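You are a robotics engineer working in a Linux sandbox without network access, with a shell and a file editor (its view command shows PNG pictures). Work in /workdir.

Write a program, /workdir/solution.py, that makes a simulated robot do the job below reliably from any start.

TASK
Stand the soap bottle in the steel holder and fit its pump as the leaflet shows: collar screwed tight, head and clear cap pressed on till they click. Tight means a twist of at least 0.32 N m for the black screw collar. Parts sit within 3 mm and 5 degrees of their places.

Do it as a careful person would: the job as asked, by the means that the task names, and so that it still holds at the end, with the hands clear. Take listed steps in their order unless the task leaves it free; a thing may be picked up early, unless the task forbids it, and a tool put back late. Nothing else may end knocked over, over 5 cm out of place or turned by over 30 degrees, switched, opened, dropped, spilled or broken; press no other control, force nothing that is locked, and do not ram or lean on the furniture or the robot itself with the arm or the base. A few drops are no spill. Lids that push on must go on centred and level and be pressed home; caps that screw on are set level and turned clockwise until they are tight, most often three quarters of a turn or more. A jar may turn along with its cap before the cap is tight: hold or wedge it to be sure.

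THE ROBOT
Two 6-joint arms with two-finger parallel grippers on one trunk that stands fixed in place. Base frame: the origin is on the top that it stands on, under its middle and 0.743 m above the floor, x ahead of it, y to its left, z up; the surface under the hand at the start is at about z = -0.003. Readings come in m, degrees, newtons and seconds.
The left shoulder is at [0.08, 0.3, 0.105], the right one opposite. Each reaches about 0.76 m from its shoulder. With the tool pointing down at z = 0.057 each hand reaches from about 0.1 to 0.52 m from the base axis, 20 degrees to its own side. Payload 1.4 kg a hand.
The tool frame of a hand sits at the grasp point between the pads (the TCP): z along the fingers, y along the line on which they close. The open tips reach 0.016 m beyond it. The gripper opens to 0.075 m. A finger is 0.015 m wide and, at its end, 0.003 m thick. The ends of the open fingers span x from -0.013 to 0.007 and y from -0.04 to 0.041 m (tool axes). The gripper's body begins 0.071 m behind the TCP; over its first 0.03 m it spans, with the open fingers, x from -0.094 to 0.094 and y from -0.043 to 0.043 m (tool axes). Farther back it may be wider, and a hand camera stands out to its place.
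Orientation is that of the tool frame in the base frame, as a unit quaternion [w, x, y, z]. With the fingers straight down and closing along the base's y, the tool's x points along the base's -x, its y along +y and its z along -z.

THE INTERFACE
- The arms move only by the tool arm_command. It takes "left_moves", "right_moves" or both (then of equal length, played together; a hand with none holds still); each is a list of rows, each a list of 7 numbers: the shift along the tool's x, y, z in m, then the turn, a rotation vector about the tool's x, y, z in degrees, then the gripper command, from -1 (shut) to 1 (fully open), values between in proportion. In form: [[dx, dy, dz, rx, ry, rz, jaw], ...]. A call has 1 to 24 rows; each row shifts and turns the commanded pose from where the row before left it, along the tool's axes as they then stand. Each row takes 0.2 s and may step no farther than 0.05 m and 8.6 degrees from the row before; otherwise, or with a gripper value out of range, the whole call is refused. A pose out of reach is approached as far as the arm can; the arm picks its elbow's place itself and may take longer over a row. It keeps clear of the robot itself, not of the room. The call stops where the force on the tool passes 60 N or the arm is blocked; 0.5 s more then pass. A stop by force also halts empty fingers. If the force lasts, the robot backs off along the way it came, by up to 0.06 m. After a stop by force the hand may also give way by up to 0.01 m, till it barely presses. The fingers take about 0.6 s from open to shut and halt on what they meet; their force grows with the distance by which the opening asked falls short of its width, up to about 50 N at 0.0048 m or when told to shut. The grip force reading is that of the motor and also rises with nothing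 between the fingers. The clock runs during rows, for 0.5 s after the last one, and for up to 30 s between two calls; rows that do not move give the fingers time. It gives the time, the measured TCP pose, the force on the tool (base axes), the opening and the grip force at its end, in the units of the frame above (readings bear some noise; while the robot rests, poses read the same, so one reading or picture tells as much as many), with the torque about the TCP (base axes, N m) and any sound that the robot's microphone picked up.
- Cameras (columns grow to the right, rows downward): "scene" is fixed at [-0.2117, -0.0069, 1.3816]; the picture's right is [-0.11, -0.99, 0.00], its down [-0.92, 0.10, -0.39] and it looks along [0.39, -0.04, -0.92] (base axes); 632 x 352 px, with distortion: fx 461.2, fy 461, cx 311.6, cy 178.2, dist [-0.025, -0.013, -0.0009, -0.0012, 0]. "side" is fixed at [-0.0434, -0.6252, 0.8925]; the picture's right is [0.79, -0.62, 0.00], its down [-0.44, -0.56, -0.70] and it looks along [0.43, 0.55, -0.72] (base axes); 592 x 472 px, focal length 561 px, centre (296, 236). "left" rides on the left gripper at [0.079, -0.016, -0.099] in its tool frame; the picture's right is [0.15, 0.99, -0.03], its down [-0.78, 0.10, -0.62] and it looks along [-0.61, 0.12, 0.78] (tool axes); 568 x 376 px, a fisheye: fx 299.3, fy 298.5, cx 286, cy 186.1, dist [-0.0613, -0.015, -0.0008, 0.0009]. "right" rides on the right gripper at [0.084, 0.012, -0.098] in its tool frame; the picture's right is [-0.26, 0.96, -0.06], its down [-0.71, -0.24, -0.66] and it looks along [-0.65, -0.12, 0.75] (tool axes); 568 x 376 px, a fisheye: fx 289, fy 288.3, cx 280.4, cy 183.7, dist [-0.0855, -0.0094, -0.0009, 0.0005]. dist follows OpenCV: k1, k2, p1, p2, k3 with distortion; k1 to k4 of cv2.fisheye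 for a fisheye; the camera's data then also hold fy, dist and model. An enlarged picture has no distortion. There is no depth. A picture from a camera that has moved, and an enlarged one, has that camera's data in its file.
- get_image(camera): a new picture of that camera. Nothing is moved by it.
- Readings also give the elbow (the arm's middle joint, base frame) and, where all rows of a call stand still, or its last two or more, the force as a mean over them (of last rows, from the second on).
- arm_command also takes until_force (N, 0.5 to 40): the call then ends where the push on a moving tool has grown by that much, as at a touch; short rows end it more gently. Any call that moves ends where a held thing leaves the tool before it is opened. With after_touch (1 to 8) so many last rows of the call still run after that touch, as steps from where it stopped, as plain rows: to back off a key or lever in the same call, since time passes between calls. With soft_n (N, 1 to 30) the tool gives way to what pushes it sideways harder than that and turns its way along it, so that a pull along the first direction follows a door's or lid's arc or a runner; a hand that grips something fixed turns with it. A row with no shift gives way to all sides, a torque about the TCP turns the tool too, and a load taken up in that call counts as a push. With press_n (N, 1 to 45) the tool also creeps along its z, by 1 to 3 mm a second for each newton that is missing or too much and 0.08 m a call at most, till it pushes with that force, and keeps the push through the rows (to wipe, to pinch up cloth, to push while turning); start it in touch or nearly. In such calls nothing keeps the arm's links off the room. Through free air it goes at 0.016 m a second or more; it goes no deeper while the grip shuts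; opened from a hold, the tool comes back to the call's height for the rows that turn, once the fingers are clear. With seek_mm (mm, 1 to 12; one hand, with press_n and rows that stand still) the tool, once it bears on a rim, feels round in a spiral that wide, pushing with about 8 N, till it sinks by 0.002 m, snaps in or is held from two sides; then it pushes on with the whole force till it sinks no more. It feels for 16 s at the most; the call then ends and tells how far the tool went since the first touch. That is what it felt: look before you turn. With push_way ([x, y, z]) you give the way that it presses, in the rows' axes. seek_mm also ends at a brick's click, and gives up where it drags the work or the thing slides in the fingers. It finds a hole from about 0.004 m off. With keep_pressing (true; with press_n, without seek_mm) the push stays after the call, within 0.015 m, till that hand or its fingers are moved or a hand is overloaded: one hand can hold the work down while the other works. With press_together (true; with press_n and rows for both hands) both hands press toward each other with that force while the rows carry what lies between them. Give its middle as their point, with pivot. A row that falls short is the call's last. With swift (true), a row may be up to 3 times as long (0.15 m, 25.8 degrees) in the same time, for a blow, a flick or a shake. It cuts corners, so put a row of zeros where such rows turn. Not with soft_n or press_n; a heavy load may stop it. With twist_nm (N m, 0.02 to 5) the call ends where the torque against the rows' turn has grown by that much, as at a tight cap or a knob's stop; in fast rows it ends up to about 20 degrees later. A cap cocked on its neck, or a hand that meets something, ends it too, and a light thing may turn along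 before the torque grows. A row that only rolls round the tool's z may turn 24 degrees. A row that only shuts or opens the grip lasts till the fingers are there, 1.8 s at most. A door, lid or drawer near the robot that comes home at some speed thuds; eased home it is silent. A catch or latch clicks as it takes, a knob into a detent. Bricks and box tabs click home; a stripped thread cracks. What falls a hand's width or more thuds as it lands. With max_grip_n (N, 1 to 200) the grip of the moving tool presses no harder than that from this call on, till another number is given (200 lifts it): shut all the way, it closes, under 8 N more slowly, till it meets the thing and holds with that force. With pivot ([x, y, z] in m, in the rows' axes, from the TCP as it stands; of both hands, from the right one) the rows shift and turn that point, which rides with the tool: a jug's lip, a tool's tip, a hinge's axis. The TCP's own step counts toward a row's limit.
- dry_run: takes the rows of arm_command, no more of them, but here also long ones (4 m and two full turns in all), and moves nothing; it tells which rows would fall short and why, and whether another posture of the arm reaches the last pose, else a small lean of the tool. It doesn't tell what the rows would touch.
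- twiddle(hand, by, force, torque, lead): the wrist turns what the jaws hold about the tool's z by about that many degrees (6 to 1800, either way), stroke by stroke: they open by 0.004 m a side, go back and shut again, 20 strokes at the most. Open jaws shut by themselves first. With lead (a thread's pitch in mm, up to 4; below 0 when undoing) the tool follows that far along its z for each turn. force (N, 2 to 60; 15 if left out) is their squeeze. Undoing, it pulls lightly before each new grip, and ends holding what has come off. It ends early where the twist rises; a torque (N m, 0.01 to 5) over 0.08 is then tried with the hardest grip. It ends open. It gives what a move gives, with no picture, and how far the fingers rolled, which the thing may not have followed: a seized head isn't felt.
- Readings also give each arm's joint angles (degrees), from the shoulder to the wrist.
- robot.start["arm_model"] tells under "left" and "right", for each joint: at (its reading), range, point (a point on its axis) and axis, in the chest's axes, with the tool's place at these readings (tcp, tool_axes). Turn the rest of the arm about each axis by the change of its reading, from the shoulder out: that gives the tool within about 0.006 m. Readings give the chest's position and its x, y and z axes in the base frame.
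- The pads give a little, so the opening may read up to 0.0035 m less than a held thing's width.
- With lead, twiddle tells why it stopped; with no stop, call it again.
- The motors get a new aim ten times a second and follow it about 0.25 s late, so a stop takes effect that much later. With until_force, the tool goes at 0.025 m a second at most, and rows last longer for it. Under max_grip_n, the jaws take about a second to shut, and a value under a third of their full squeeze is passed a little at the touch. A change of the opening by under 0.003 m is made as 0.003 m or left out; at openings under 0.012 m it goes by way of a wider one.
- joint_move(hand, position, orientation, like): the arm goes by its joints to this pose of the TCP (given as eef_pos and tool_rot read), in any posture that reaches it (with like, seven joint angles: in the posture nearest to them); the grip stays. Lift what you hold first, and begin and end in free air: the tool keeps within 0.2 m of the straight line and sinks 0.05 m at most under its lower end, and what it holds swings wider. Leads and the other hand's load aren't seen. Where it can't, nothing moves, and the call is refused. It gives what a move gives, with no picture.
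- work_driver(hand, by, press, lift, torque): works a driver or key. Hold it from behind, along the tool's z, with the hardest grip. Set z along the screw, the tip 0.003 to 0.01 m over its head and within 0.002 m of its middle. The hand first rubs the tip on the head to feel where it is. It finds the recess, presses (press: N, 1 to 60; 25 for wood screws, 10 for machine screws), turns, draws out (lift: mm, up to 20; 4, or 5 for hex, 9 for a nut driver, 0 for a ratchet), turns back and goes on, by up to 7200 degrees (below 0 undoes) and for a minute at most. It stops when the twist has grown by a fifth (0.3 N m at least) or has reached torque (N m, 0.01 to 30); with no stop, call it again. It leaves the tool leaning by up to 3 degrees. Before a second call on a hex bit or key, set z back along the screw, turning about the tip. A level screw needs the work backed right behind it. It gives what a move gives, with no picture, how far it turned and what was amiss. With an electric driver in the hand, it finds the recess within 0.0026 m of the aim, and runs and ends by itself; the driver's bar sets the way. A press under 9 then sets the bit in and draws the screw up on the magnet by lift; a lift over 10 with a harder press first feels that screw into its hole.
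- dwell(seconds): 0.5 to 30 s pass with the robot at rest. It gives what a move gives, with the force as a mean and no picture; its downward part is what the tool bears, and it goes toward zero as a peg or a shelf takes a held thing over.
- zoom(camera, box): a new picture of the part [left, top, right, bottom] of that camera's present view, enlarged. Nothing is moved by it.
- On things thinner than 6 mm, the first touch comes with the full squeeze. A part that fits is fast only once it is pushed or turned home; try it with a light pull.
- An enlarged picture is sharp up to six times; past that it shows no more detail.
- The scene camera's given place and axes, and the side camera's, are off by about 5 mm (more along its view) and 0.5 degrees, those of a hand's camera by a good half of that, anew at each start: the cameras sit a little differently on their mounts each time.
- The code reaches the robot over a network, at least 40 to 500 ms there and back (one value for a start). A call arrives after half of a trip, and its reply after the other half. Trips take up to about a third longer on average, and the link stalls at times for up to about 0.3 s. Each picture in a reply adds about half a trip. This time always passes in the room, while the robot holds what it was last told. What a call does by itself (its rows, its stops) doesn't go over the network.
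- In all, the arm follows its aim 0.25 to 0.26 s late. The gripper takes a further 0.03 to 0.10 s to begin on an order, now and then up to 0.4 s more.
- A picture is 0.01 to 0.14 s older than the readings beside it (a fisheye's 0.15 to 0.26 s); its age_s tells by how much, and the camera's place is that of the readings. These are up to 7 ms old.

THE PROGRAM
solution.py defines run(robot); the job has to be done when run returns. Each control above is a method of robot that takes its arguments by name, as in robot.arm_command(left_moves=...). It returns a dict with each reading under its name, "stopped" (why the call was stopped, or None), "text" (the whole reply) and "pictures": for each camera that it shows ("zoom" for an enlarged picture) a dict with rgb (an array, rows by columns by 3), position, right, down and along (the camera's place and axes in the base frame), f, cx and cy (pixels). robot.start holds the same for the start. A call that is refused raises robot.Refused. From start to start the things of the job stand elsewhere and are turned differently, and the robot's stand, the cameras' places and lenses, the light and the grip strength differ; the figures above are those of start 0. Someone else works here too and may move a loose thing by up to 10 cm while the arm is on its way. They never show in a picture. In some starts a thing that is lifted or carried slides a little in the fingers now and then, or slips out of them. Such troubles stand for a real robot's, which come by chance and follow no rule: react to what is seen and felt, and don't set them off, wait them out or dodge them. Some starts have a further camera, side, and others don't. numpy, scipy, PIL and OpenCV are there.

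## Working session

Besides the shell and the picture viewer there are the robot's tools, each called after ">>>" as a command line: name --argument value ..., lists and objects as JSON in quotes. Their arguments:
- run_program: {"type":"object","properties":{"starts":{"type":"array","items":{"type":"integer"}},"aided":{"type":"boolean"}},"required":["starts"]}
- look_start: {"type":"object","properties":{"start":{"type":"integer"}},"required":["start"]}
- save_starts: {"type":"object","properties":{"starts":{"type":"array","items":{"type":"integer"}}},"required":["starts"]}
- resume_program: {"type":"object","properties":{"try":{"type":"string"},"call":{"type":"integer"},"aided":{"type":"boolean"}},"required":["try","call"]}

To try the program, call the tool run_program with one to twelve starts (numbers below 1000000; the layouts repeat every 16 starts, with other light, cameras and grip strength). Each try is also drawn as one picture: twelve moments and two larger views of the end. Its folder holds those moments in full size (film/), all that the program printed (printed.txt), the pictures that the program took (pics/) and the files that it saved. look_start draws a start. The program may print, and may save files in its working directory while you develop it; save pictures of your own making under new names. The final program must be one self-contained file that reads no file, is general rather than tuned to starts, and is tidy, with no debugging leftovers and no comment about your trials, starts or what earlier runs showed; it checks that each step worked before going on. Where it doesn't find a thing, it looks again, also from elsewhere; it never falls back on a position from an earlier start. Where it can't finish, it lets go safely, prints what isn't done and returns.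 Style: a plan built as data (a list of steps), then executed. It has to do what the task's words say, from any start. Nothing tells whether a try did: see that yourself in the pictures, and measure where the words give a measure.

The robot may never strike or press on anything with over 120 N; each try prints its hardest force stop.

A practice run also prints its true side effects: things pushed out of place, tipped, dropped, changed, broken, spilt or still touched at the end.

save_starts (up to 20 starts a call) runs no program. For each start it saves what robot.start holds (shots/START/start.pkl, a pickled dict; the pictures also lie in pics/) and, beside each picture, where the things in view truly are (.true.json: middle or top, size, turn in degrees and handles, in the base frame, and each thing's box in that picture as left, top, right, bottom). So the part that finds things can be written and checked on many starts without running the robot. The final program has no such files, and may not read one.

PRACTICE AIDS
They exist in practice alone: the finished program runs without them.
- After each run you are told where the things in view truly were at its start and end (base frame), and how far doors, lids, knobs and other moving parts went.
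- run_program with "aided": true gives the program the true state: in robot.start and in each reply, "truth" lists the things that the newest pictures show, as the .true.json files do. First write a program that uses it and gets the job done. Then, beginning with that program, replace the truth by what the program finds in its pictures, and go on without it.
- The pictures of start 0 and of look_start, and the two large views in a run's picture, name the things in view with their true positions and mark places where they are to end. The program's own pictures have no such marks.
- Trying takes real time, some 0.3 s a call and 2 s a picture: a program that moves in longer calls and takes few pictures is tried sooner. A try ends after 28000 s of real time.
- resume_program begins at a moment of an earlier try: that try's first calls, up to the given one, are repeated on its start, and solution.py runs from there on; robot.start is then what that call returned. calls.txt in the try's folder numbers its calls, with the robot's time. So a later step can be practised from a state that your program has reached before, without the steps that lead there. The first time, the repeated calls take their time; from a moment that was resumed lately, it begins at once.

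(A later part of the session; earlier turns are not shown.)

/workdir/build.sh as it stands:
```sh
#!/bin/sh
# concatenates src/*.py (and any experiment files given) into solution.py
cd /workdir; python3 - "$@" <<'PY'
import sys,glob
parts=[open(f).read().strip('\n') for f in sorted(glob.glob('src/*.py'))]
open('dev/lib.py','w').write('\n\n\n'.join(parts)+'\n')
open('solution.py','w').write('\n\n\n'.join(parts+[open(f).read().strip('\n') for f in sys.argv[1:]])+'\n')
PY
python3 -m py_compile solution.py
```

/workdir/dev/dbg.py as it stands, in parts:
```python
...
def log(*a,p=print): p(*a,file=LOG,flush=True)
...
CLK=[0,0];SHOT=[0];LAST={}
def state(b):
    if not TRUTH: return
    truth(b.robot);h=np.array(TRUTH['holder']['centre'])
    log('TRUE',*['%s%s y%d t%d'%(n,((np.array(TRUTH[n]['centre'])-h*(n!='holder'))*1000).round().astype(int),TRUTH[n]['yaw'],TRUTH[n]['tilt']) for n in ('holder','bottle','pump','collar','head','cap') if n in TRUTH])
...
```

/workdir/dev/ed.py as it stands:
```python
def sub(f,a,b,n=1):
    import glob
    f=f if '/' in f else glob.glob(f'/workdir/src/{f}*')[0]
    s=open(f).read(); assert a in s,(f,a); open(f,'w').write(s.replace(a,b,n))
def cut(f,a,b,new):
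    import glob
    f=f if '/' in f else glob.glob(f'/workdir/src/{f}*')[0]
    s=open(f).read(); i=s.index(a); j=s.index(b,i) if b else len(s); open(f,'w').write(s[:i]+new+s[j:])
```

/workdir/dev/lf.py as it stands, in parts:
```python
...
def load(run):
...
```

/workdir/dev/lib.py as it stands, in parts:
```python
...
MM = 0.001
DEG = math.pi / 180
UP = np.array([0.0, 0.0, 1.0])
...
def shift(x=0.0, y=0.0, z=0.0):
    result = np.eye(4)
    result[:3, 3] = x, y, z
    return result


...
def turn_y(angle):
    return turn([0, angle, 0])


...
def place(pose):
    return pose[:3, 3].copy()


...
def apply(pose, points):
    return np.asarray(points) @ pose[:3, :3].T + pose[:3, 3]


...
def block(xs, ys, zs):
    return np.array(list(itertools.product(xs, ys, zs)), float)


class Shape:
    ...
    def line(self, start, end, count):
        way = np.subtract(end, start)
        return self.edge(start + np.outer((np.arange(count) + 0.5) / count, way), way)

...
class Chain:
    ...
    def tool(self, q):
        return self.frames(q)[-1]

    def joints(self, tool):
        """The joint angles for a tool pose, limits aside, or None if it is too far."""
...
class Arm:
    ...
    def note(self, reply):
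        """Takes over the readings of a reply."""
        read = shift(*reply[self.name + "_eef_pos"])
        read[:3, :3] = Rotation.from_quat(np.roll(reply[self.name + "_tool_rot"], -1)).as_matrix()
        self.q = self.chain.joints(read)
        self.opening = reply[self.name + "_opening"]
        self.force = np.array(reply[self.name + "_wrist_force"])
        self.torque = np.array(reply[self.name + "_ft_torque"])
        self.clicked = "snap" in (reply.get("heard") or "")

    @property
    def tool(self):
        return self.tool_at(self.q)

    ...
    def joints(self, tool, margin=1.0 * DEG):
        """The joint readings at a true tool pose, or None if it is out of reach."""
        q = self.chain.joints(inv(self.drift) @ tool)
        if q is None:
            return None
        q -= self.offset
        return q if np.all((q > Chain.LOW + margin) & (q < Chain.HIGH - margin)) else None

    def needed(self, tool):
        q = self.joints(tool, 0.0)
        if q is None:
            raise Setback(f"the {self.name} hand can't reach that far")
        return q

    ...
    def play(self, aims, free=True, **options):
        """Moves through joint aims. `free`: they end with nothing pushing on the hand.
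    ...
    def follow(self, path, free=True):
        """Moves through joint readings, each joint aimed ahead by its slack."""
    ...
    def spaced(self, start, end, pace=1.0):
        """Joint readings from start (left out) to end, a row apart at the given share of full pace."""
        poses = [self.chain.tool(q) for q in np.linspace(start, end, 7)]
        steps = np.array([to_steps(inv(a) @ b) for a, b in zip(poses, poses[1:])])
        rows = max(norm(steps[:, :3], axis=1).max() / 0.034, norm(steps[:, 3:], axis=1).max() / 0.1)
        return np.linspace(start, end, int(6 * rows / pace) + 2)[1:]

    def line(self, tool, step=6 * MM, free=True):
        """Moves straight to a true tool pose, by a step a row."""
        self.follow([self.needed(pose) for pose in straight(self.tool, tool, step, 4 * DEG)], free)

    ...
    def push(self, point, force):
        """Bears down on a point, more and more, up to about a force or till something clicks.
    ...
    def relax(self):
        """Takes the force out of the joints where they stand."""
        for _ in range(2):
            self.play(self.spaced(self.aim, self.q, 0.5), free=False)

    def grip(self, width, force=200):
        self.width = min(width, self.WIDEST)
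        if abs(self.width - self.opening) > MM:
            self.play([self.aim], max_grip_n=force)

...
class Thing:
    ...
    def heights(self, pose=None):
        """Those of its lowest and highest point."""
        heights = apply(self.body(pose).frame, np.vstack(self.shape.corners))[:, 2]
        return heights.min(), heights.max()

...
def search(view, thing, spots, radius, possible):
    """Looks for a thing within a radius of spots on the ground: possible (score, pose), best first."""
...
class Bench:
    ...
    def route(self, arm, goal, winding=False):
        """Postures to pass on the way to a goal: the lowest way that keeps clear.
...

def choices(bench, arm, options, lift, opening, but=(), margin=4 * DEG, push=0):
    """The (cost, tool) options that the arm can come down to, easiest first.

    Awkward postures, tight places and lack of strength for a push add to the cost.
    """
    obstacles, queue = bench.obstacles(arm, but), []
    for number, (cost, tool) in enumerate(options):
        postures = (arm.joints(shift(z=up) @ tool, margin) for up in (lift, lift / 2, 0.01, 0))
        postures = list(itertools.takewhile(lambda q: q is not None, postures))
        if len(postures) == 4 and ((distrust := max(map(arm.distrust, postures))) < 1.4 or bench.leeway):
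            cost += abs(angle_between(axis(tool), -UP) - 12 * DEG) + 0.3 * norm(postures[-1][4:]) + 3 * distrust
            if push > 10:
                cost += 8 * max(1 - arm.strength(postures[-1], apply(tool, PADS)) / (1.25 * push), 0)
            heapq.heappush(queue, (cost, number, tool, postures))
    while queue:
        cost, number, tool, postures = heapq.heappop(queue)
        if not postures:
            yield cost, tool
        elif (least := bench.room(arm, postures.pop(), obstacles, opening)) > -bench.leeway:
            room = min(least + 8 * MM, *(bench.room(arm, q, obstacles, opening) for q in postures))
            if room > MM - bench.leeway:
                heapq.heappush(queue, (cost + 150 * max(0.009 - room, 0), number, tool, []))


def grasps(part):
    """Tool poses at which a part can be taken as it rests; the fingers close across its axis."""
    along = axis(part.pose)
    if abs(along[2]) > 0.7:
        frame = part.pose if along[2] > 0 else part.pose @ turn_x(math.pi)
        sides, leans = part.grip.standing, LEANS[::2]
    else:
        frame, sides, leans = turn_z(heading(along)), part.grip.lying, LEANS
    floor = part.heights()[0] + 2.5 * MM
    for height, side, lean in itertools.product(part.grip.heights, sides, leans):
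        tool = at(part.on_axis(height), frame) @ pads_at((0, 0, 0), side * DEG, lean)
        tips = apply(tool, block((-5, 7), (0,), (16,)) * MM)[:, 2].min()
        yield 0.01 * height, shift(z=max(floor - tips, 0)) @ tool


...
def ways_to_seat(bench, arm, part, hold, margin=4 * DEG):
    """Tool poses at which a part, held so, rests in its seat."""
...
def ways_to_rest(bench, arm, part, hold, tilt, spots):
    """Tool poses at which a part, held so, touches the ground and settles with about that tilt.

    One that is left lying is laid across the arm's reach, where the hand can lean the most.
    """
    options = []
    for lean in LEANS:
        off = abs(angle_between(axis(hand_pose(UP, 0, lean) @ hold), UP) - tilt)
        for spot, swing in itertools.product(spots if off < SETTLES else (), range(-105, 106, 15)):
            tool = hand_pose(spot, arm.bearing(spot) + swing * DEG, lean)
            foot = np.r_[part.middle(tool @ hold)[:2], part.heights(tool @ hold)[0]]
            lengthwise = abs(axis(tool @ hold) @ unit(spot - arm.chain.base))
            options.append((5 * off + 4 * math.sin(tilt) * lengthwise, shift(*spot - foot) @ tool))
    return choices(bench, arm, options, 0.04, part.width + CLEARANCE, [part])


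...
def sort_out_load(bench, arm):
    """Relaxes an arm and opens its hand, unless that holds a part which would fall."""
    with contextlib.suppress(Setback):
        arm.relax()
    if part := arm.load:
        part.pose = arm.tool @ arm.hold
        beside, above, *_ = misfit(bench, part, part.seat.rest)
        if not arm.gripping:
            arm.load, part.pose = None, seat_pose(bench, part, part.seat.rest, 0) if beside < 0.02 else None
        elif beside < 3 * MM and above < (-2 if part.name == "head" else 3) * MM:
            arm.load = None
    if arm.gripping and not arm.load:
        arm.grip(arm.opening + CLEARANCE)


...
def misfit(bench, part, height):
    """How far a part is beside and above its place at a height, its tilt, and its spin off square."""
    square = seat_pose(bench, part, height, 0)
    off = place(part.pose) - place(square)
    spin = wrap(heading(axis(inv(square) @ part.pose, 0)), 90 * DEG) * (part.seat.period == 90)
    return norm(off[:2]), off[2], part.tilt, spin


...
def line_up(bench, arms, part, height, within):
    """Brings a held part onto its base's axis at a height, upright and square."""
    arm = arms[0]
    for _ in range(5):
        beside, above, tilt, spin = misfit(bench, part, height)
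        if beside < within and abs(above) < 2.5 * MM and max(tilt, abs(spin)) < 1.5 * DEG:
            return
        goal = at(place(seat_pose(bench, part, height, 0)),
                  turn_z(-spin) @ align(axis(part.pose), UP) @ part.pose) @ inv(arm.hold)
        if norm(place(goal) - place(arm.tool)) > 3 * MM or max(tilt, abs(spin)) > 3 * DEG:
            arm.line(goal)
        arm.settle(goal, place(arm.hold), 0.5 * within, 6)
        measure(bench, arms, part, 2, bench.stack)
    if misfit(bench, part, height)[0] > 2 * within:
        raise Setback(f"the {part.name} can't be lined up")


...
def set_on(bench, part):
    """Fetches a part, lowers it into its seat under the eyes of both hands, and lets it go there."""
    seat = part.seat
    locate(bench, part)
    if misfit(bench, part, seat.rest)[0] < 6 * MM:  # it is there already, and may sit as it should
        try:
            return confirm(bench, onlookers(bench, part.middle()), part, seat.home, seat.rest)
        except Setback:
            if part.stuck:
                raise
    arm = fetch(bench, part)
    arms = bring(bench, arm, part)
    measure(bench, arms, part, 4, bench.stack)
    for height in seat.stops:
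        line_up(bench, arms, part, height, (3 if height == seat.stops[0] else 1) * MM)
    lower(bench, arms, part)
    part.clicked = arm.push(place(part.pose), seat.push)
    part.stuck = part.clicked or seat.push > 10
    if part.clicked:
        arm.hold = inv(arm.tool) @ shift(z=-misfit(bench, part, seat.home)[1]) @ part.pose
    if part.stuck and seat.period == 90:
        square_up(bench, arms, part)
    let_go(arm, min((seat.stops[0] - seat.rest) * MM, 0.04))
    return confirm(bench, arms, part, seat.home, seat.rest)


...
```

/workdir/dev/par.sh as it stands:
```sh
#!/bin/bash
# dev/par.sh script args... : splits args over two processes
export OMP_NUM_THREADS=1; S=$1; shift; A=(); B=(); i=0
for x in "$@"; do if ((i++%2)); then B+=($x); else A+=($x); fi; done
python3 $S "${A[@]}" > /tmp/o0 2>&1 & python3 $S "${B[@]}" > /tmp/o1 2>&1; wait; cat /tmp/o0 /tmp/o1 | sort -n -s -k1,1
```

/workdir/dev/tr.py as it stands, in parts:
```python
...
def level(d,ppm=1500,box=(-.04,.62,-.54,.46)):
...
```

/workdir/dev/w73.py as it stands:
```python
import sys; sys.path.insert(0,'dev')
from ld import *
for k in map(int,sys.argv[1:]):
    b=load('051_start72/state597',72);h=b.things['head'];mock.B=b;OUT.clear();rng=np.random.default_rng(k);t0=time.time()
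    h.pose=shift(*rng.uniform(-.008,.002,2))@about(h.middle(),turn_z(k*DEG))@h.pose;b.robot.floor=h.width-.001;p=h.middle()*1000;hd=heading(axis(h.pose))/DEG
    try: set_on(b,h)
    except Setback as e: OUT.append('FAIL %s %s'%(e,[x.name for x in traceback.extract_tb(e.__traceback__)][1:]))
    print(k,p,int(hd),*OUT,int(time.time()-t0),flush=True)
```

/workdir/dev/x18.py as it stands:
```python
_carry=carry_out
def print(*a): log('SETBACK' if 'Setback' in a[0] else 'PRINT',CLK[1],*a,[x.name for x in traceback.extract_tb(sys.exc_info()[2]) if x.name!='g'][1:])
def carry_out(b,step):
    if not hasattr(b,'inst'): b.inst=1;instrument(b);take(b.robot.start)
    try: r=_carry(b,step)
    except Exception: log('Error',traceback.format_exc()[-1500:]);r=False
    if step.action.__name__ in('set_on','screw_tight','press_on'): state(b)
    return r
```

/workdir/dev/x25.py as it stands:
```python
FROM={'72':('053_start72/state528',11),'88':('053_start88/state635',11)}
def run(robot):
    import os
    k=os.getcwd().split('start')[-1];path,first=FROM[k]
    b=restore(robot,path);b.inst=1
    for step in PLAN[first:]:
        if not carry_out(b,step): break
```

View /workdir/v/a.png

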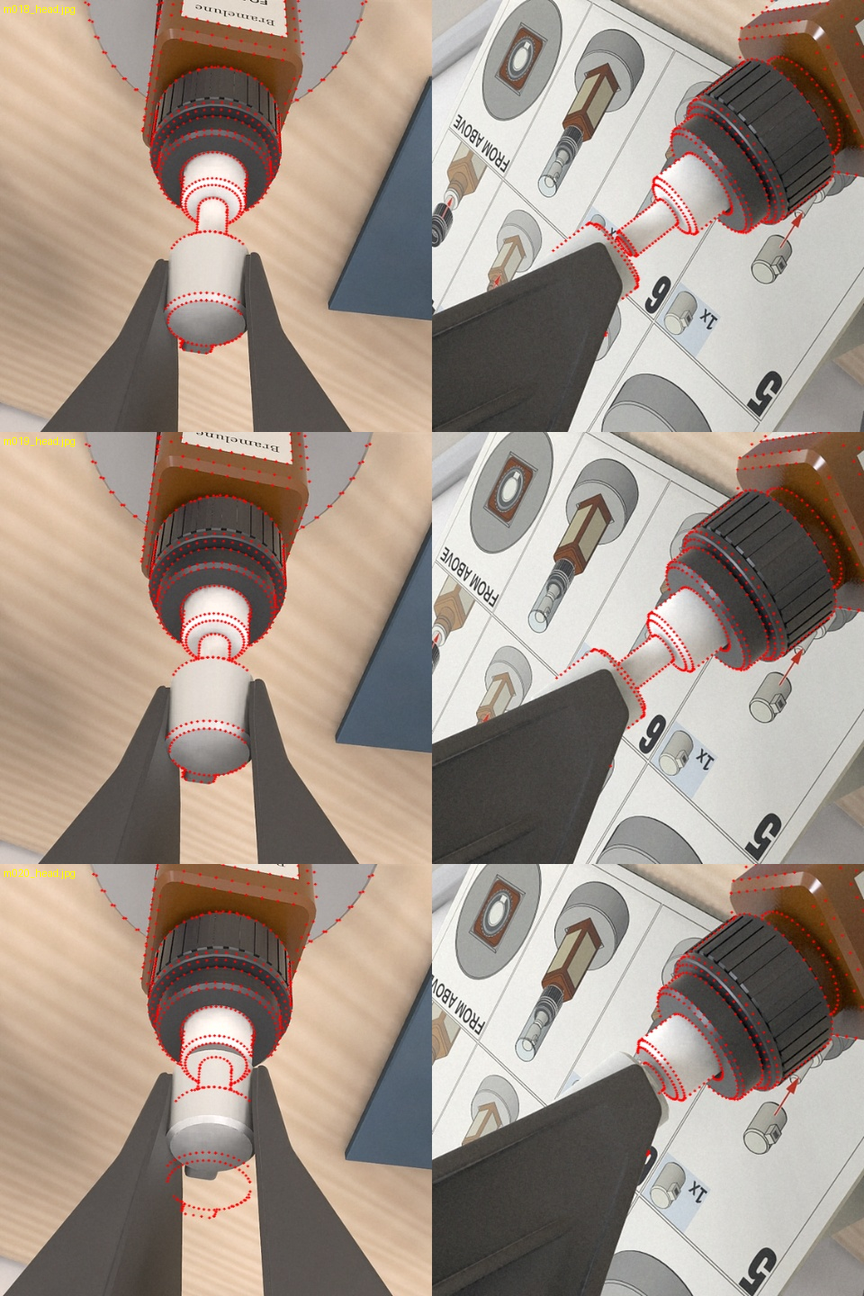

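```bash
cd /workdir && python3 - <<'E'
import sys; sys.path.insert(0,'dev')
from ed import *
sub('55','''        self.clicked = "snap" in (reply.get("heard") or "")
''','''        self.clicked = "snap" in (reply.get("heard") or "")
        if self.clicked and self.load:
            self.load.clicked = self.load.stuck = True
''')
cut('88','''    part.clicked = arm.push(place(part.pose), seat.push)''','''    if part.stuck and seat.period''','''    if not part.clicked:
        part.stuck = seat.push > 10
        arm.push(place(part.pose), seat.push)
    arm.relax()
    if part.clicked:
        arm.hold = inv(arm.tool) @ shift(z=-misfit(bench, part, seat.home)[1]) @ part.pose
''')
sub('88','''    arm = arms[0]
    arm.relax()
    for _ in range(4):''','''    arm = arms[0]
    for _ in range(4):''')
sub('85','''        elif beside < 3 * MM and above < (-2 if part.name == "head" else 3) * MM:''','''        elif part.stuck or max(beside, above) < 3 * MM and part.seat.push < 10:''')
sub('85','''def choices(bench''','''def tips_under(tool, level):
    """How far a tool has to be raised for its fingertips to clear a level."""
    return max(level + 2.5 * MM - apply(tool, block((-5, 7), (0,), (16,)) * MM)[:, 2].min(), 0)


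def choices(bench''')
sub('85','''    floor = part.heights()[0] + 2.5 * MM
''','')
sub('85','''        tips = apply(tool, block((-5, 7), (0,), (16,)) * MM)[:, 2].min()
        yield 0.01 * height, shift(z=max(floor - tips, 0)) @ tool
''','''        yield 0.01 * height, shift(z=tips_under(tool, part.heights()[0])) @ tool
''')
sub('85','''            options.append((5 * off + 4 * math.sin(tilt) * lengthwise, shift(*spot - foot) @ tool))
''','''            fall = tips_under(tool, foot[2])
            cost = 5 * off + 4 * math.sin(tilt) * lengthwise + 0.6 * fall / MM
            options.append((cost, shift(*spot - foot + fall * UP) @ tool))
''')
E
./build.sh dev/dbg.py dev/x18.py dev/x25.py; time dev/par.sh dev/w73.py 0 45 90 150; dev/par.sh dev/mock.py 3 5 100 101 | cut -c1-200
```

```text
0 [ 157. -264.    5.] -157 (narrow) R~90:29 (0) R~0:29 (11) R11 F67 12
45 [ 156. -262.    5.] -112 (narrow) R~90:20 (0) R~0:29 (12) R11 F67 12
90 [ 154. -260.    5.] -67 (narrow) R~0:29 (14) R11 F67 7
150 [ 150. -258.    5.] -7 R~0:17 (20) R11 F67 13
3 |bot L11 |pum L29 |col R18 |sc R96 T0.70 back g1.4 l66 F26 |hea R~0:29 (9) R17 F49 |pr F49 |cap R29 |pr F49 49s
5 |bot L11 |pum L29 |col R11 |sc L168 T0.63 back g0.1 l66 F21 |hea R11 F64 |pr F62 |cap R~90:9 (0) R24 |pr F62 52s
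100 |bot L11 |pum L29 |col R~90:2 (0) R~0:20 (20) R11 |sc L108 T0.77 back g-1.0 l66 F24 |hea R11 F81 |pr F84 |cap R29 |pr F84 59s
101 |bot L11 |pum L29 |col R12 |sc L168 T0.75 back g1.1 l66 F28 |hea R18 F54 |pr F56 |cap R~90:8 (0) R29 |pr F56 54s
real	0m26.203s
user	0m46.325s
sys	0m0.136s
```

>>> resume_program --try "053_start72" --call 528 --aided true

```text
start 72: the program ran to its end; ended at 1206 s after 295 calls; force stops 0; side effects: none; picture: runs/056_start72/film.png
truly, at the start (base frame, m): steel holder middle [0.264, -0.043, 0.007], turned 123.0 degrees; hand soap bottle middle [0.246, 0.171, 0.05], turned -15.0 degrees; foaming pump middle [0.301, 0.216, 0.07], turned 29.0 degrees; black screw collar middle [0.311, -0.26, 0.011], turned 169.0 degrees; white pump head middle [0.158, -0.258, 0.0], turned -66.0 degrees; clear cap middle [0.259, -0.226, 0.017], turned 62.0 degrees; pump leaflet middle [0.501, -0.293, 0.116], turned -87.0 degrees; bottle board middle [0.281, 0.166, 0.044], turned -60.0 degrees; cap board middle [0.261, -0.212, -0.005], turned -86.0 degrees
truly, at the end (base frame, m): steel holder middle [0.261, -0.043, 0.007], turned 118.0 degrees; hand soap bottle middle [0.261, -0.043, 0.053], turned 27.0 degrees; foaming pump middle [0.26, -0.044, 0.077], turned -13.0 degrees; black screw collar middle [0.261, -0.043, 0.106], turned 178.0 degrees; white pump head middle [0.262, -0.043, 0.144], turned 116.0 degrees; clear cap middle [0.261, -0.043, 0.136], turned -133.0 degrees; cap board middle [0.261, -0.212, -0.005], turned -86.0 degrees; pump leaflet middle [0.501, -0.293, 0.116], turned -87.0 degrees; bottle board middle [0.281, 0.164, 0.044], turned -60.0 degrees
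```

```bash
cd /workdir && grep -h "SETBACK\|PRINT\|Error\|OOR\| plan " runs/056_*/log.txt | cut -c1-260; grep -A4 "push.* 48 " runs/056_*/log.txt | cut -c1-170
```

```text
 plan head right LAYOVER 90 q [-26.  -5.  59.  58.  18.  36.] lean 29
 plan head right LAYOVER 0 q [-55.  14.  38.  50.  26.  61.] lean 29
 plan head right direct q [-38.   3.  37.  41. -11.  47.] lean 13
 plan cap right direct q [-18. -23.  67.  38.  29. 101.] lean 29
  push 669 48 click F [ 1.4  1.8 30.1]
  meas 673 head #21 sc [0.77 0.6 ] [0.63 0.67] side 0.1 z 28.9 tilt 0.8 spin -1.1 P105.99 hold [ 0.1 -0.1  6.6]
  meas 679 head #22 sc [0.76 0.63] [0.63 0.61] side 0.1 z 29.0 tilt 0.7 spin -0.9 P105.95 hold [ 6.3 -0.1 30. ]
TRUE holder[261 -43   7] y118 t0 bottle[ 0  0 46] y26 t0 pump[-1 -1 70] y-14 t0 collar[ 0  0 99] y177 t0 head[  1   0 137] y115 t1 cap[   1 -185   10] y-28 t90
== press_on head [1016.0, 685] cpu 35 rss 153
--
  push 810 48 click F [ 0.  -0.3 28.7]
  meas 815 cap #39 sc [0.49 0.49] [0.62 0.67] side 0.6 z 18.7 tilt 0.4 spin -0.0 P106.23 hold [16.8 -0.6 48.7]
TRUE holder[261 -43   7] y118 t0 bottle[ 0  0 46] y27 t0 pump[-1 -1 70] y-13 t0 collar[ 0  0 99] y178 t0 head[  1   0 137] y116 t0 cap[  0   0 129] y-133 t0
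```

```bash
cd /workdir && grep "not in the fingers\|slipped\|plan pump.*LAYOVER\|plan bottle.*LAYOVER" runs/*/log.txt | cut -c1-220; grep -l "recog.* \(pump\|bottle\) .* t[5-9][0-9] " runs/*/log.txt; grep "left the tool" runs/05*/log.txt | cut -c1-120
```

```text
runs/051_start72/log.txt:SETBACK 134 Setback in the step 'stand the bottle in the holder': the bottle is not in the fingers. ['set_on', 'bring', 'travel', 'follow', 'play']
runs/051_start57/log.txt:   !! [291.1, 222] stopped in row 1 (left hand): the held thing left the tool; the commanded po
runs/051_start72/log.txt:   !! [224.2, 134] stopped in row 5 (left hand): the held thing left the tool; the commanded po
```

```bash
cd /workdir && cat > dev/x26.py <<'E'
import os
KK=int(os.getcwd().split('start')[-1])
DROPS={83:'bottle! collar',84:'bottle! head',85:'bottle cap',86:'pump head',87:'pump cap',89:'pump collar',90:'bottle pump',91:'collar head cap',92:'collar head cap',93:'pump head cap'}
TODO=DROPS[KK].split();_bring=bring;RNG=np.random.default_rng(KK)
def bring(b,arm,part):
    for n in [n for n in TODO if n.strip('!')==part.name][:1]:
        TODO.remove(n);_,low=next(ways_to_seat(b,arm,part,arm.hold,2*DEG));q=arm.q;path=[]
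        for s in b.route(arm,arm.needed(shift(z=(part.seat.stops[0]-part.seat.rest)*MM*b.scale)@low),True) or []: path+=list(arm.spaced(q,s,.5));q=s
        f=RNG.uniform(.1,1);arm.follow(path[:1+int(f*len(path))])
        if '!' in n:
            for sg in (1,-1):
                T=arm.tool@turn_y(sg*30*DEG)
                if arm.joints(T) is not None: arm.line(T);break
        ld,arm.load=arm.load,None;arm.grip(arm.opening+.014)
        try: arm.play([arm.aim]*4);arm.grip(0)
        except Setback: pass
        arm.load=ld;log('DROPPED',part.name,'%.2f'%f,CLK[1]);state(b)
    return _bring(b,arm,part)
E
./build.sh dev/dbg.py dev/x18.py dev/x26.py
```

```text
(no output)
```

>>> run_program --starts '[83,84,85,86,87,89,90,91,92,93]' --aided true

```text
start 83: the program ran to its end; ended at 1662 s after 1019 calls; force stops 0; side effects: none; picture: runs/057_start83/film.png
truly, at the start (base frame, m): steel holder middle [0.347, -0.025, 0.01], turned -172.0 degrees; hand soap bottle middle [0.398, 0.126, 0.054], turned -74.0 degrees; foaming pump middle [0.379, 0.215, 0.074], turned -2.0 degrees; black screw collar middle [0.324, -0.324, 0.014], turned -112.0 degrees; white pump head middle [0.38, -0.228, 0.004], turned 2.0 degrees; clear cap middle [0.188, -0.305, 0.012], turned 0.0 degrees; pump leaflet middle [0.533, -0.291, 0.135], turned -95.0 degrees; bottle board middle [0.336, 0.181, 0.048], turned -89.0 degrees; cap board middle [0.31, -0.314, -0.002], turned -89.0 degrees
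truly, at the end (base frame, m): steel holder middle [0.348, -0.026, 0.01], turned -170.0 degrees; hand soap bottle middle [0.347, -0.026, 0.057], turned -80.0 degrees; foaming pump middle [0.348, -0.027, 0.081], turned -37.0 degrees; black screw collar middle [0.347, -0.026, 0.11], turned 47.0 degrees; white pump head middle [0.345, -0.027, 0.149], turned -82.0 degrees; clear cap middle [0.347, -0.026, 0.14], turned -140.0 degrees; cap board middle [0.31, -0.314, -0.002], turned -89.0 degrees; bottle board middle [0.336, 0.181, 0.048], turned -89.0 degrees; pump leaflet middle [0.533, -0.291, 0.135], turned -95.0 degrees

start 84: the program ran to its end; ended at 2840 s after 1609 calls; force stops 0; side effects: none; picture: runs/057_start84/film.png
truly, at the start (base frame, m): steel holder middle [0.254, -0.098, 0.007], turned -3.0 degrees; hand soap bottle middle [0.34, 0.076, 0.052], turned -168.0 degrees; foaming pump middle [0.287, 0.14, 0.071], turned 82.0 degrees; black screw collar middle [0.253, -0.311, 0.012], turned -106.0 degrees; white pump head middle [0.283, -0.347, 0.01], turned 135.0 degrees; clear cap middle [0.34, -0.309, 0.018], turned 85.0 degrees; pump leaflet middle [0.507, -0.356, 0.128], turned -91.0 degrees; cap board middle [0.282, -0.344, -0.005], turned -91.0 degrees; bottle board middle [0.259, 0.093, 0.045], turned -68.0 degrees
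truly, at the end (base frame, m): steel holder middle [0.254, -0.098, 0.007], turned -3.0 degrees; hand soap bottle middle [0.255, -0.098, 0.055], turned 87.0 degrees; foaming pump middle [0.254, -0.098, 0.079], turned 74.0 degrees; black screw collar middle [0.255, -0.098, 0.107], turned -43.0 degrees; white pump head middle [0.254, -0.1, 0.146], turned -13.0 degrees; clear cap middle [0.255, -0.098, 0.138], turned -72.0 degrees; cap board middle [0.284, -0.339, -0.005], turned -90.0 degrees; pump leaflet middle [0.507, -0.356, 0.128], turned -91.0 degrees; bottle board middle [0.255, 0.102, 0.045], turned -69.0 degrees

start 85: the program ran to its end; ended at 1841 s after 1174 calls; force stops 0; side effects: none; picture: runs/057_start85/film.png
truly, at the start (base frame, m): steel holder middle [0.269, -0.022, 0.01], turned -45.0 degrees; hand soap bottle middle [0.317, 0.114, 0.055], turned 4.0 degrees; foaming pump middle [0.371, 0.209, 0.075], turned -115.0 degrees; black screw collar middle [0.221, -0.213, 0.015], turned -38.0 degrees; white pump head middle [0.294, -0.299, 0.012], turned 9.0 degrees; clear cap middle [0.317, -0.22, 0.021], turned -17.0 degrees; pump leaflet middle [0.509, -0.394, 0.131], turned -82.0 degrees; bottle board middle [0.325, 0.178, 0.049], turned -93.0 degrees; cap board middle [0.271, -0.274, -0.002], turned -100.0 degrees
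truly, at the end (base frame, m): steel holder middle [0.27, -0.022, 0.01], turned -45.0 degrees; hand soap bottle middle [0.27, -0.022, 0.058], turned 45.0 degrees; foaming pump middle [0.269, -0.021, 0.083], turned -156.0 degrees; black screw collar middle [0.27, -0.022, 0.112], turned -36.0 degrees; white pump head middle [0.271, -0.02, 0.152], turned 134.0 degrees; clear cap middle [0.27, -0.022, 0.143], turned 55.0 degrees; cap board middle [0.271, -0.274, -0.002], turned -100.0 degrees; pump leaflet middle [0.509, -0.394, 0.131], turned -82.0 degrees; bottle board middle [0.325, 0.178, 0.049], turned -93.0 degrees

start 86: the program ran to its end; ended at 1438 s after 1025 calls; force stops 1, the hardest at 60 N; side effects: none; picture: runs/057_start86/film.png
truly, at the start (base frame, m): steel holder middle [0.319, -0.071, 0.016], turned 158.0 degrees; hand soap bottle middle [0.318, 0.104, 0.062], turned -115.0 degrees; foaming pump middle [0.387, 0.162, 0.082], turned -25.0 degrees; black screw collar middle [0.223, -0.276, 0.021], turned 145.0 degrees; white pump head middle [0.265, -0.331, 0.018], turned -179.0 degrees; clear cap middle [0.303, -0.338, 0.026], turned 80.0 degrees; pump leaflet middle [0.546, -0.339, 0.14], turned -91.0 degrees; bottle board middle [0.337, 0.135, 0.055], turned -99.0 degrees; cap board middle [0.256, -0.321, 0.003], turned -79.0 degrees
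truly, at the end (base frame, m): steel holder middle [0.319, -0.071, 0.016], turned 158.0 degrees; hand soap bottle middle [0.319, -0.071, 0.065], turned -113.0 degrees; foaming pump middle [0.32, -0.071, 0.09], turned 57.0 degrees; black screw collar middle [0.319, -0.071, 0.12], turned -16.0 degrees; white pump head middle [0.321, -0.068, 0.16], turned 158.0 degrees; clear cap middle [0.319, -0.071, 0.151], turned -150.0 degrees; cap board middle [0.256, -0.321, 0.003], turned -79.0 degrees; bottle board middle [0.337, 0.135, 0.055], turned -99.0 degrees; pump leaflet middle [0.546, -0.339, 0.14], turned -91.0 degrees

start 87: the program ran to its end; ended at 1399 s after 1025 calls; force stops 0; side effects: none; picture: runs/057_start87/film.png
truly, at the start (base frame, m): steel holder middle [0.361, -0.139, 0.013], turned 38.0 degrees; hand soap bottle middle [0.356, 0.115, 0.056], turned 127.0 degrees; foaming pump middle [0.351, 0.181, 0.075], turned -14.0 degrees; black screw collar middle [0.34, -0.281, 0.018], turned 177.0 degrees; white pump head middle [0.428, -0.333, 0.008], turned -151.0 degrees; clear cap middle [0.249, -0.304, 0.024], turned -20.0 degrees; cap board middle [0.318, -0.336, 0.002], turned -84.0 degrees; bottle board middle [0.317, 0.141, 0.05], turned -77.0 degrees; pump leaflet middle [0.556, -0.378, 0.123], turned -86.0 degrees
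truly, at the end (base frame, m): steel holder middle [0.361, -0.139, 0.013], turned 38.0 degrees; hand soap bottle middle [0.361, -0.14, 0.059], turned 128.0 degrees; foaming pump middle [0.361, -0.14, 0.082], turned -168.0 degrees; black screw collar middle [0.361, -0.14, 0.11], turned -40.0 degrees; white pump head middle [0.359, -0.142, 0.148], turned -52.0 degrees; clear cap middle [0.361, -0.14, 0.14], turned -108.0 degrees; cap board middle [0.318, -0.336, 0.002], turned -84.0 degrees; bottle board middle [0.318, 0.141, 0.05], turned -78.0 degrees; pump leaflet middle [0.556, -0.378, 0.123], turned -86.0 degrees

start 89: the program ran to its end; ended at 697 s after 431 calls; force stops 0; side effects: none; picture: runs/057_start89/film.png
truly, at the start (base frame, m): steel holder middle [0.286, -0.126, 0.012], turned 142.0 degrees; hand soap bottle middle [0.22, 0.036, 0.057], turned -141.0 degrees; foaming pump middle [0.326, 0.066, 0.077], turned 89.0 degrees; black screw collar middle [0.175, -0.284, 0.017], turned -109.0 degrees; white pump head middle [0.239, -0.34, 0.015], turned -2.0 degrees; clear cap middle [0.312, -0.385, 0.015], turned 96.0 degrees; pump leaflet middle [0.48, -0.461, 0.134], turned -96.0 degrees; cap board middle [0.209, -0.351, 0.0], turned -90.0 degrees; bottle board middle [0.278, 0.04, 0.051], turned -100.0 degrees
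truly, at the end (base frame, m): steel holder middle [0.286, -0.126, 0.012], turned 142.0 degrees; hand soap bottle middle [0.285, -0.126, 0.06], turned -128.0 degrees; foaming pump middle [0.294, -0.015, 0.014], turned 33.0 degrees; black screw collar middle [0.175, -0.284, 0.017], turned -109.0 degrees; white pump head middle [0.239, -0.34, 0.015], turned -2.0 degrees; clear cap middle [0.312, -0.385, 0.015], turned 96.0 degrees; cap board middle [0.209, -0.351, 0.0], turned -90.0 degrees; pump leaflet middle [0.48, -0.461, 0.134], turned -96.0 degrees

start 90: the program ran to its end; ended at 1430 s after 994 calls; force stops 0; side effects: none; picture: runs/057_start90/film.png
truly, at the start (base frame, m): steel holder middle [0.256, -0.018, 0.006], turned 171.0 degrees; hand soap bottle middle [0.358, 0.14, 0.05], turned -110.0 degrees; foaming pump middle [0.348, 0.202, 0.07], turned -2.0 degrees; black screw collar middle [0.325, -0.275, 0.011], turned 64.0 degrees; white pump head middle [0.266, -0.172, 0.008], turned -69.0 degrees; clear cap middle [0.223, -0.261, 0.016], turned 108.0 degrees; pump leaflet middle [0.517, -0.305, 0.121], turned -88.0 degrees; bottle board middle [0.306, 0.167, 0.044], turned -88.0 degrees; cap board middle [0.264, -0.235, -0.006], turned -71.0 degrees
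truly, at the end (base frame, m): steel holder middle [0.256, -0.018, 0.006], turned 171.0 degrees; hand soap bottle middle [0.256, -0.018, 0.053], turned -100.0 degrees; foaming pump middle [0.256, -0.017, 0.078], turned -43.0 degrees; black screw collar middle [0.256, -0.018, 0.106], turned -120.0 degrees; white pump head middle [0.256, -0.019, 0.145], turned -10.0 degrees; clear cap middle [0.256, -0.018, 0.137], turned -109.0 degrees; cap board middle [0.264, -0.235, -0.006], turned -71.0 degrees; bottle board middle [0.307, 0.169, 0.044], turned -88.0 degrees; pump leaflet middle [0.518, -0.307, 0.121], turned -88.0 degrees

start 91: the program ran to its end; ended at 1923 s after 1264 calls; force stops 0; side effects: none; picture: runs/057_start91/film.png
truly, at the start (base frame, m): steel holder middle [0.337, -0.092, 0.006], turned 167.0 degrees; hand soap bottle middle [0.338, 0.067, 0.053], turned -57.0 degrees; foaming pump middle [0.428, 0.145, 0.073], turned 174.0 degrees; black screw collar middle [0.245, -0.379, 0.004], turned -121.0 degrees; white pump head middle [0.414, -0.267, 0.009], turned -167.0 degrees; clear cap middle [0.366, -0.348, 0.017], turned 16.0 degrees; cap board middle [0.358, -0.354, -0.006], turned -77.0 degrees; bottle board middle [0.381, 0.113, 0.046], turned -94.0 degrees; pump leaflet middle [0.584, -0.407, 0.133], turned -87.0 degrees
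truly, at the end (base frame, m): steel holder middle [0.327, -0.101, 0.006], turned 163.0 degrees; hand soap bottle middle [0.327, -0.101, 0.056], turned -107.0 degrees; foaming pump middle [0.326, -0.101, 0.081], turned 138.0 degrees; black screw collar middle [0.327, -0.101, 0.11], turned 3.0 degrees; white pump head middle [0.328, -0.103, 0.15], turned 64.0 degrees; clear cap middle [0.327, -0.101, 0.142], turned 106.0 degrees; cap board middle [0.359, -0.354, -0.006], turned -77.0 degrees; pump leaflet middle [0.584, -0.407, 0.133], turned -87.0 degrees

start 92: the program ran to its end; ended at 1612 s after 1027 calls; force stops 0; side effects: none; picture: runs/057_start92/film.png
truly, at the start (base frame, m): steel holder middle [0.32, 0.05, 0.008], turned -9.0 degrees; hand soap bottle middle [0.285, 0.15, 0.054], turned 38.0 degrees; foaming pump middle [0.335, 0.276, 0.074], turned 55.0 degrees; black screw collar middle [0.339, -0.227, 0.013], turned -164.0 degrees; white pump head middle [0.292, -0.081, 0.003], turned -144.0 degrees; clear cap middle [0.397, -0.162, 0.011], turned 165.0 degrees; pump leaflet middle [0.512, -0.33, 0.135], turned -93.0 degrees; bottle board middle [0.305, 0.229, 0.047], turned -70.0 degrees; cap board middle [0.272, -0.218, -0.004], turned -130.0 degrees
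truly, at the end (base frame, m): steel holder middle [0.32, 0.05, 0.008], turned -9.0 degrees; hand soap bottle middle [0.32, 0.049, 0.057], turned -9.0 degrees; foaming pump middle [0.32, 0.05, 0.082], turned 35.0 degrees; black screw collar middle [0.32, 0.051, 0.128], turned -90.0 degrees; white pump head middle [0.292, -0.081, 0.003], turned -144.0 degrees; clear cap middle [0.397, -0.162, 0.011], turned 165.0 degrees; bottle board middle [0.305, 0.229, 0.047], turned -70.0 degrees; cap board middle [0.272, -0.218, -0.004], turned -130.0 degrees; pump leaflet middle [0.513, -0.329, 0.135], turned -93.0 degrees

start 93: the program ran to its end; ended at 1432 s after 1050 calls; force stops 0; side effects: none; picture: runs/057_start93/film.png
truly, at the start (base frame, m): steel holder middle [0.266, 0.004, 0.01], turned -128.0 degrees; hand soap bottle middle [0.265, 0.292, 0.056], turned 135.0 degrees; foaming pump middle [0.323, 0.283, 0.076], turned 116.0 degrees; black screw collar middle [0.268, -0.084, 0.007], turned 178.0 degrees; white pump head middle [0.194, -0.214, 0.012], turned 90.0 degrees; clear cap middle [0.41, -0.201, 0.013], turned -3.0 degrees; bottle board middle [0.28, 0.246, 0.049], turned -88.0 degrees; pump leaflet middle [0.562, -0.222, 0.12], turned -84.0 degrees; cap board middle [0.28, -0.191, -0.002], turned -96.0 degrees
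truly, at the end (base frame, m): steel holder middle [0.268, 0.007, 0.01], turned -126.0 degrees; hand soap bottle middle [0.268, 0.007, 0.059], turned -36.0 degrees; foaming pump middle [0.268, 0.008, 0.084], turned -165.0 degrees; black screw collar middle [0.268, 0.007, 0.114], turned 104.0 degrees; white pump head middle [0.267, 0.006, 0.154], turned -36.0 degrees; clear cap middle [0.268, 0.007, 0.145], turned -17.0 degrees; bottle board middle [0.28, 0.246, 0.049], turned -87.0 degrees; cap board middle [0.279, -0.19, -0.002], turned -97.0 degrees
```

```bash
cd /workdir && cat > dev/d.py <<'E'
import sys,glob,re
for d in sorted(glob.glob('runs/%s_*'%sys.argv[1])):
    print('--',d);n=None;last=None
    for l in open(d+'/log.txt'):
        l=re.sub(' +',' ',l.strip())
        if l.startswith('DROPPED'): n=l.split()[1];print(l,end=' ')
        elif n and l.startswith('TRUE'): print(re.search(n+r'\[[^\]]*\] \S+ \S+',l)[0]);n=None
        elif re.match('SETBACK|PRINT|Error|OOR',l) and 'not in the fingers' not in l:
            m=re.sub(r"Setback in the step '[^']*': |'",'',l)[:190];k=m.split(' ',2)[-1]
            print('  (again)' if k==last else m);last=k
E
python3 dev/d.py 057
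```

```text
-- runs/057_start83
DROPPED bottle 0.38 148 bottle[115 64 6] y-112 t90
DROPPED collar 0.14 434 collar[ -13 -300 4] y-100 t0
PRINT 1019 The bottle stands in its holder with pump, collar, head and cap fitted. []
-- runs/057_start84
DROPPED bottle 0.76 151 bottle[43 88 6] y-146 t90
SETBACK 358 the collar isnt seen where it should be. [set_on, fetch, pick, measure]
DROPPED head 0.91 690 head[329 228 -7] y-135 t90
SETBACK 918 the cap isnt seen where it should be. [set_on, line_up, measure]
OOR ["right hand out of reach, approached as far as the arm can: row 1 (row 1: the arm would meet the robots body; short by 0.006 m and 1.0 degrees)"] 1 (array([ 41., -33., -4., 83., 0., -0.
SETBACK 1043 the right arm: out of reach. [set_on, line_up, settle, play]
SETBACK 1362 the cap cant be lined up. [set_on, line_up]
PRINT 1609 The bottle stands in its holder with pump, collar, head and cap fitted. []
-- runs/057_start85
DROPPED bottle 0.14 185 bottle[-56 158 11] y177 t98
DROPPED cap 0.52 775 cap[342 362 3] y-108 t90
SETBACK 830 no hand can take the cap where it is. [set_on, fetch, plan_grasp]
PRINT 1174 The bottle stands in its holder with pump, collar, head and cap fitted. []
-- runs/057_start86
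DROPPED pump 0.65 231 pump[-36 103 -5] y-96 t83
DROPPED head 0.26 721 head[-140 -230 1] y-147 t90
PRINT 1025 The bottle stands in its holder with pump, collar, head and cap fitted. []
-- runs/057_start87
DROPPED pump 0.61 239 pump[-38 151 -5] y-78 t83
DROPPED cap 0.81 866 cap[-250 0 3] y-103 t90
PRINT 1025 The bottle stands in its holder with pump, collar, head and cap fitted. []
-- runs/057_start89
DROPPED pump 0.62 228 pump[ 8 111 2] y33 t81
SETBACK 283 no hand can take the pump where it is. [set_on, fetch, plan_grasp]
  (again)
  (again)
  (again)
  (again)
  (again)
  (again)
PRINT 431 Not done: put the pump into the bottle; set the collar on the neck; screw the collar tight; see how the holder stands now; set the head on the pump; press the head till it clicks; 
-- runs/057_start90
DROPPED bottle 0.44 168 bottle[203 -19 6] y-50 t90
DROPPED pump 0.71 344 pump[13 78 -5] y70 t83
SETBACK 765 the head isnt seen where it should be. [set_on, fetch, pick, measure]
PRINT 994 The bottle stands in its holder with pump, collar, head and cap fitted. []
-- runs/057_start91
SETBACK 157 the left hand cant reach that far. [set_on, line_up, line, needed]
DROPPED collar 0.35 353 collar[-235 -360 -2] y40 t0
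DROPPED head 0.92 721 head[213 52 -6] y-137 t90
DROPPED cap 0.84 978 cap[199 -34 4] y89 t90
SETBACK 1110 the cap isnt seen where it should be. [set_on, line_up, measure]
OOR [right hand out of reach, approached as far as the arm can: row 5 (row 5: joint 4 at its end (1 is at the shoulder); short by 0.004 m and 0.0 degrees)] 7 (array([38., -1., 1., 63., -4., 
SETBACK 1122 the right arm: out of reach. [stand_down, put_back, put_down, travel, follow, play]
PRINT 1264 The bottle stands in its holder with pump, collar, head and cap fitted. []
-- runs/057_start92
SETBACK 354 the bottle doesnt go in. [set_on, lower]
DROPPED collar 0.64 573 collar[ 103 -107 -3] y-67 t180
SETBACK 738 the collar cant be lined up. [set_on, lower, line_up]
SETBACK 811 the pump isnt seen where it should be. [set_on, measure]
SETBACK 888 the pump isnt seen where it should be. [set_on, line_up, measure]
OOR [left hand out of reach, approached as far as the arm can: row 5 (row 5: joint 4 at its end (1 is at the shoulder); short by 0.004 m and 0.0 degrees)] 5 (array([-38., -32., -4., 83., -1.
OOR [left hand out of reach, approached as far as the arm can: row 1 (row 1: joint 4 at its end (1 is at the shoulder); short by 0.012 m and 1.0 degrees)] 7 (array([-45., 19., -14., 80., 11.
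SETBACK 895 the left arm: out of reach. [stand_down, put_back, put_down, travel, follow, play]
OOR [left hand out of reach, approached as far as the arm can: row 2 (row 2: joint 4 at its end (1 is at the shoulder); short by 0.007 m and 0.0 degrees)] 5 (array([-45., 19., -14., 80., 11.
OOR [left hand out of reach, approached as far as the arm can: row 1 (row 1: joint 4 at its end (1 is at the shoulder); short by 0.012 m and 1.0 degrees)] 7 (array([-45., 18., -15., 80., 11.
SETBACK 901 the left arm: out of reach. [stand_down, put_back, put_down, travel, follow, play]
OOR [left hand out of reach, approached as far as the arm can: row 3 (row 3: joint 4 at its end (1 is at the shoulder); short by 0.008 m and 0.0 degrees)] 5 (array([-45., 18., -15., 80., 11.
OOR [left hand out of reach, approached as far as the arm can: row 4 (row 4: joint 4 at its end (1 is at the shoulder); short by 0.009 m and 1.0 degrees)] 7 (array([-45., 16., -15., 84., 12.
SETBACK 907 the left arm: out of reach. [stand_down, put_back, put_down, travel, follow, play]
SETBACK 1016 the collar sits 2.7 mm aside, 4.3 mm high and 2 degrees off. [set_on, confirm]
PRINT 1027 Not done: set the collar on the neck; screw the collar tight; see how the holder stands now; set the head on the pump; press the head till it clicks; set the clear cap on the coll
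-- runs/057_start93
DROPPED pump 0.99 240 pump[-1 1 74] y-166 t0
DROPPED head 0.59 580 head[ 58 -113 -6] y27 t90
DROPPED cap 0.51 806 cap[ 165 -110 9] y-173 t180
SETBACK 981 the cap sits 2.7 mm aside, 0.6 mm high and 3 degrees off. [set_on, confirm]
PRINT 1050 The bottle stands in its holder with pump, collar, head and cap fitted. []
```

```bash
cd /workdir; sed -n '/== set_on cap/,$p' runs/057_start91/log.txt | sed 's/  */ /g; s/array//g' | cut -c1-175 | head -42; grep "^TRUE" runs/057_start91/log.txt | sed 's/  */ /g' | grep -o "holder[^t]*t[0-9]*\|bottle.[^t]*t[0-9]*\|head[^t]*t[0-9]*" | paste - - - | uniq
```

```text
== set_on cap [1392.0, 950] cpu 237 rss 354
 recog 959 cap #98 [0.52 0.49] sup 83 True [ 359. -356. 17.] t88 h-165
 plan cap right direct q [-23. -17. 65. -4. 29. -27.] lean 51
 meas 964 cap #99 sc [0.54] at [ 358. -357.6 16.8] t89 hold [40.5 -1. 35.9]
 meas 966 cap #100 sc [0.61] at [ 358. -357.2 16.6] t89 hold [16.8 1.3 20.6]
 meas 968 cap #101 sc [0.65] at [ 358.1 -357. 16.5] t89 hold [0.7 0.6 9.2]
 gripped 37.4
 meas 972 cap #102 sc [0.58] at [ 358.7 -355.9 69.9] t89 hold [1.9 0.3 9. ]
 !! [1439.1, 976] None thud, thud
DROPPED cap 0.84 978
TRUE holder[337 -91 6] y166 t0 bottle[ 0 -1 50] y-105 t0 pump[ 0 -1 75] y141 t0 collar[ 0 -1 104] y5 t0 head[ 1 -2 145] y75 t3 cap[199 -34 4] y89 t90
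SETBACK 981 Setback in the step 'set the clear cap on the collar': the cap is not in the fingers. ['set_on', 'bring', 'bring', 'travel', 'follow', 'play']
 stood down 986
TRUE holder[337 -91 6] y166 t0 bottle[ 0 -1 50] y-105 t0 pump[ 0 -1 75] y141 t0 collar[ 0 -1 104] y5 t0 head[ 1 -2 145] y75 t3 cap[199 -34 4] y89 t90
 recog 995 holder #103 [0.62 0.63] sup 525 True [337. -97. 77.] t0 h-54
== set_on cap [1470.2, 995] cpu 251 rss 354
 recog 1007 cap #104 [0.24 0.2 ] sup -8 False [ 349. -127. 130.] t90 h-88
 not there cap 1007
 planview scene 1024
 recog 1036 cap #105 [0.43 0.46] sup 59 True [ 533. -142. 7.] t89 h-1
 plan cap right LAYOVER 90 q [ 21. 47. -27. 49. -7. 18.] lean 20
 meas 1044 cap #106 sc [0.49] at [ 535.3 -138.7 8.8] t89 hold [19.9 1.1 55.8]
 meas 1046 cap #107 sc [0.56] at [ 534.5 -135.7 9.1] t89 hold [10.1 1.8 29. ]
 meas 1048 cap #108 sc [0.53] at [ 534.3 -135.1 9. ] t89 hold [1.2 0.1 9.6]
 gripped 37.1
 meas 1051 cap #109 sc [0.59] at [ 534.2 -135.2 61.3] t91 hold [-1.5 -0.3 7.9]
 recog 1075 cap #110 [0.56 0.4 ] sup 69 True [ 330. -345. 18.] t90 h78
 plan cap right direct q [ 18. 21. 25. 58. -26. -60.] lean 29
 meas 1081 cap #111 sc [0.49] at [ 329.1 -347.9 17.1] t91 hold [-19.6 0.1 49.4]
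 meas 1083 cap #112 sc [0.47] at [ 329.1 -348.5 17.2] t91 hold [-9. -2. 26.1]
 meas 1085 cap #113 sc [0.46] at [ 328.9 -348.8 18.7] t91 hold [1.5 0.5 7.6]
 gripped 37.1
 meas 1088 cap #114 sc [0.42] at [ 327.5 -348.6 70.4] t86 hold [1. 1.3 6.6]
 watch ('right', ([ 40., -23., 27., 28., -5., 3.])) ('left', ([-41., 4., -4., 55., -30., 34.]))
 meas 1095 cap #115 sc [0.51 0.27] [0.46 0.48] side 1.7 z 79.7 tilt 1.3 spin 0.0 P106.18 hold [0.8 0.5 6.8]
 meas 1101 cap #116 sc [0.45 0.32] [0.46 0.4 ] side 1.0 z 65.7 tilt 0.2 spin 0.0 P106.17 hold [0.9 0.6 6.5]
 meas 1110 cap #117 sc [0.25 0.22] [0.15 0.19] side 10.3 z 39.3 tilt 2.9 spin 0.0 P106.17 hold [0.9 0.6 6.5]
SETBACK 1110 Setback in the step 'set the clear cap on the collar': the cap isn't seen where it should be. ['set_on', 'line_up', 'measure']
 OOR ['right hand out of reach, approached as far as the arm can: row 5 (row 5: joint 4 at its end (1 is at the shoulder); short by 0.004 m and 0.0 degrees)'] 7 (([38., -1., 1
SETBACK 1122 Setback in the step 'set the clear cap on the collar': the right arm: out of reach. ['stand_down', 'put_back', 'put_down', 'travel', 'follow', 'play']
 stood down 1137
TRUE holder[ 327 -101 6] y163 t0 bottle[ 0 0 50] y-107 t0 pump[-1 0 75] y138 t0 collar[ 0 0 104] y3 t0 head[ 1 -2 144] y64 t5 cap[ 15 -225 11] y-10 t90
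holder[337 -92 6] y167 t0	bottle[ 2 160 47] y-58 t0	head[ 77 -175 3] y-167 t0
holder[337 -92 6] y167 t0	bottle[ 0 0 50] y-102 t0	head[ 77 -175 3] y-167 t0
holder[337 -92 6] y167 t0	bottle[ 0 0 50] y-103 t0	head[ 77 -175 3] y-167 t0
holder[337 -91 6] y166 t0	bottle[ 0 -1 50] y-106 t0	head[ 77 -176 3] y-167 t0
holder[337 -91 6] y166 t0	bottle[ 0 -1 50] y-106 t0	head[213 52 -6] y-137 t90
holder[337 -91 6] y166 t0	bottle[ 0 -1 50] y-104 t0	head[ 2 -2 149] y75 t0
holder[337 -91 6] y166 t0	bottle[ 0 -1 50] y-104 t0	head[ 2 -2 145] y75 t4
holder[337 -91 6] y166 t0	bottle[ 0 -1 50] y-105 t0	head[ 1 -2 145] y75 t3
holder[ 327 -101 6] y163 t0	bottle[ 0 0 50] y-107 t0	head[ 1 -2 144] y64 t5
holder[ 327 -101 6] y163 t0	bottle[ 0 0 50] y-107 t0	head[ 1 -2 144] y64 t3
```

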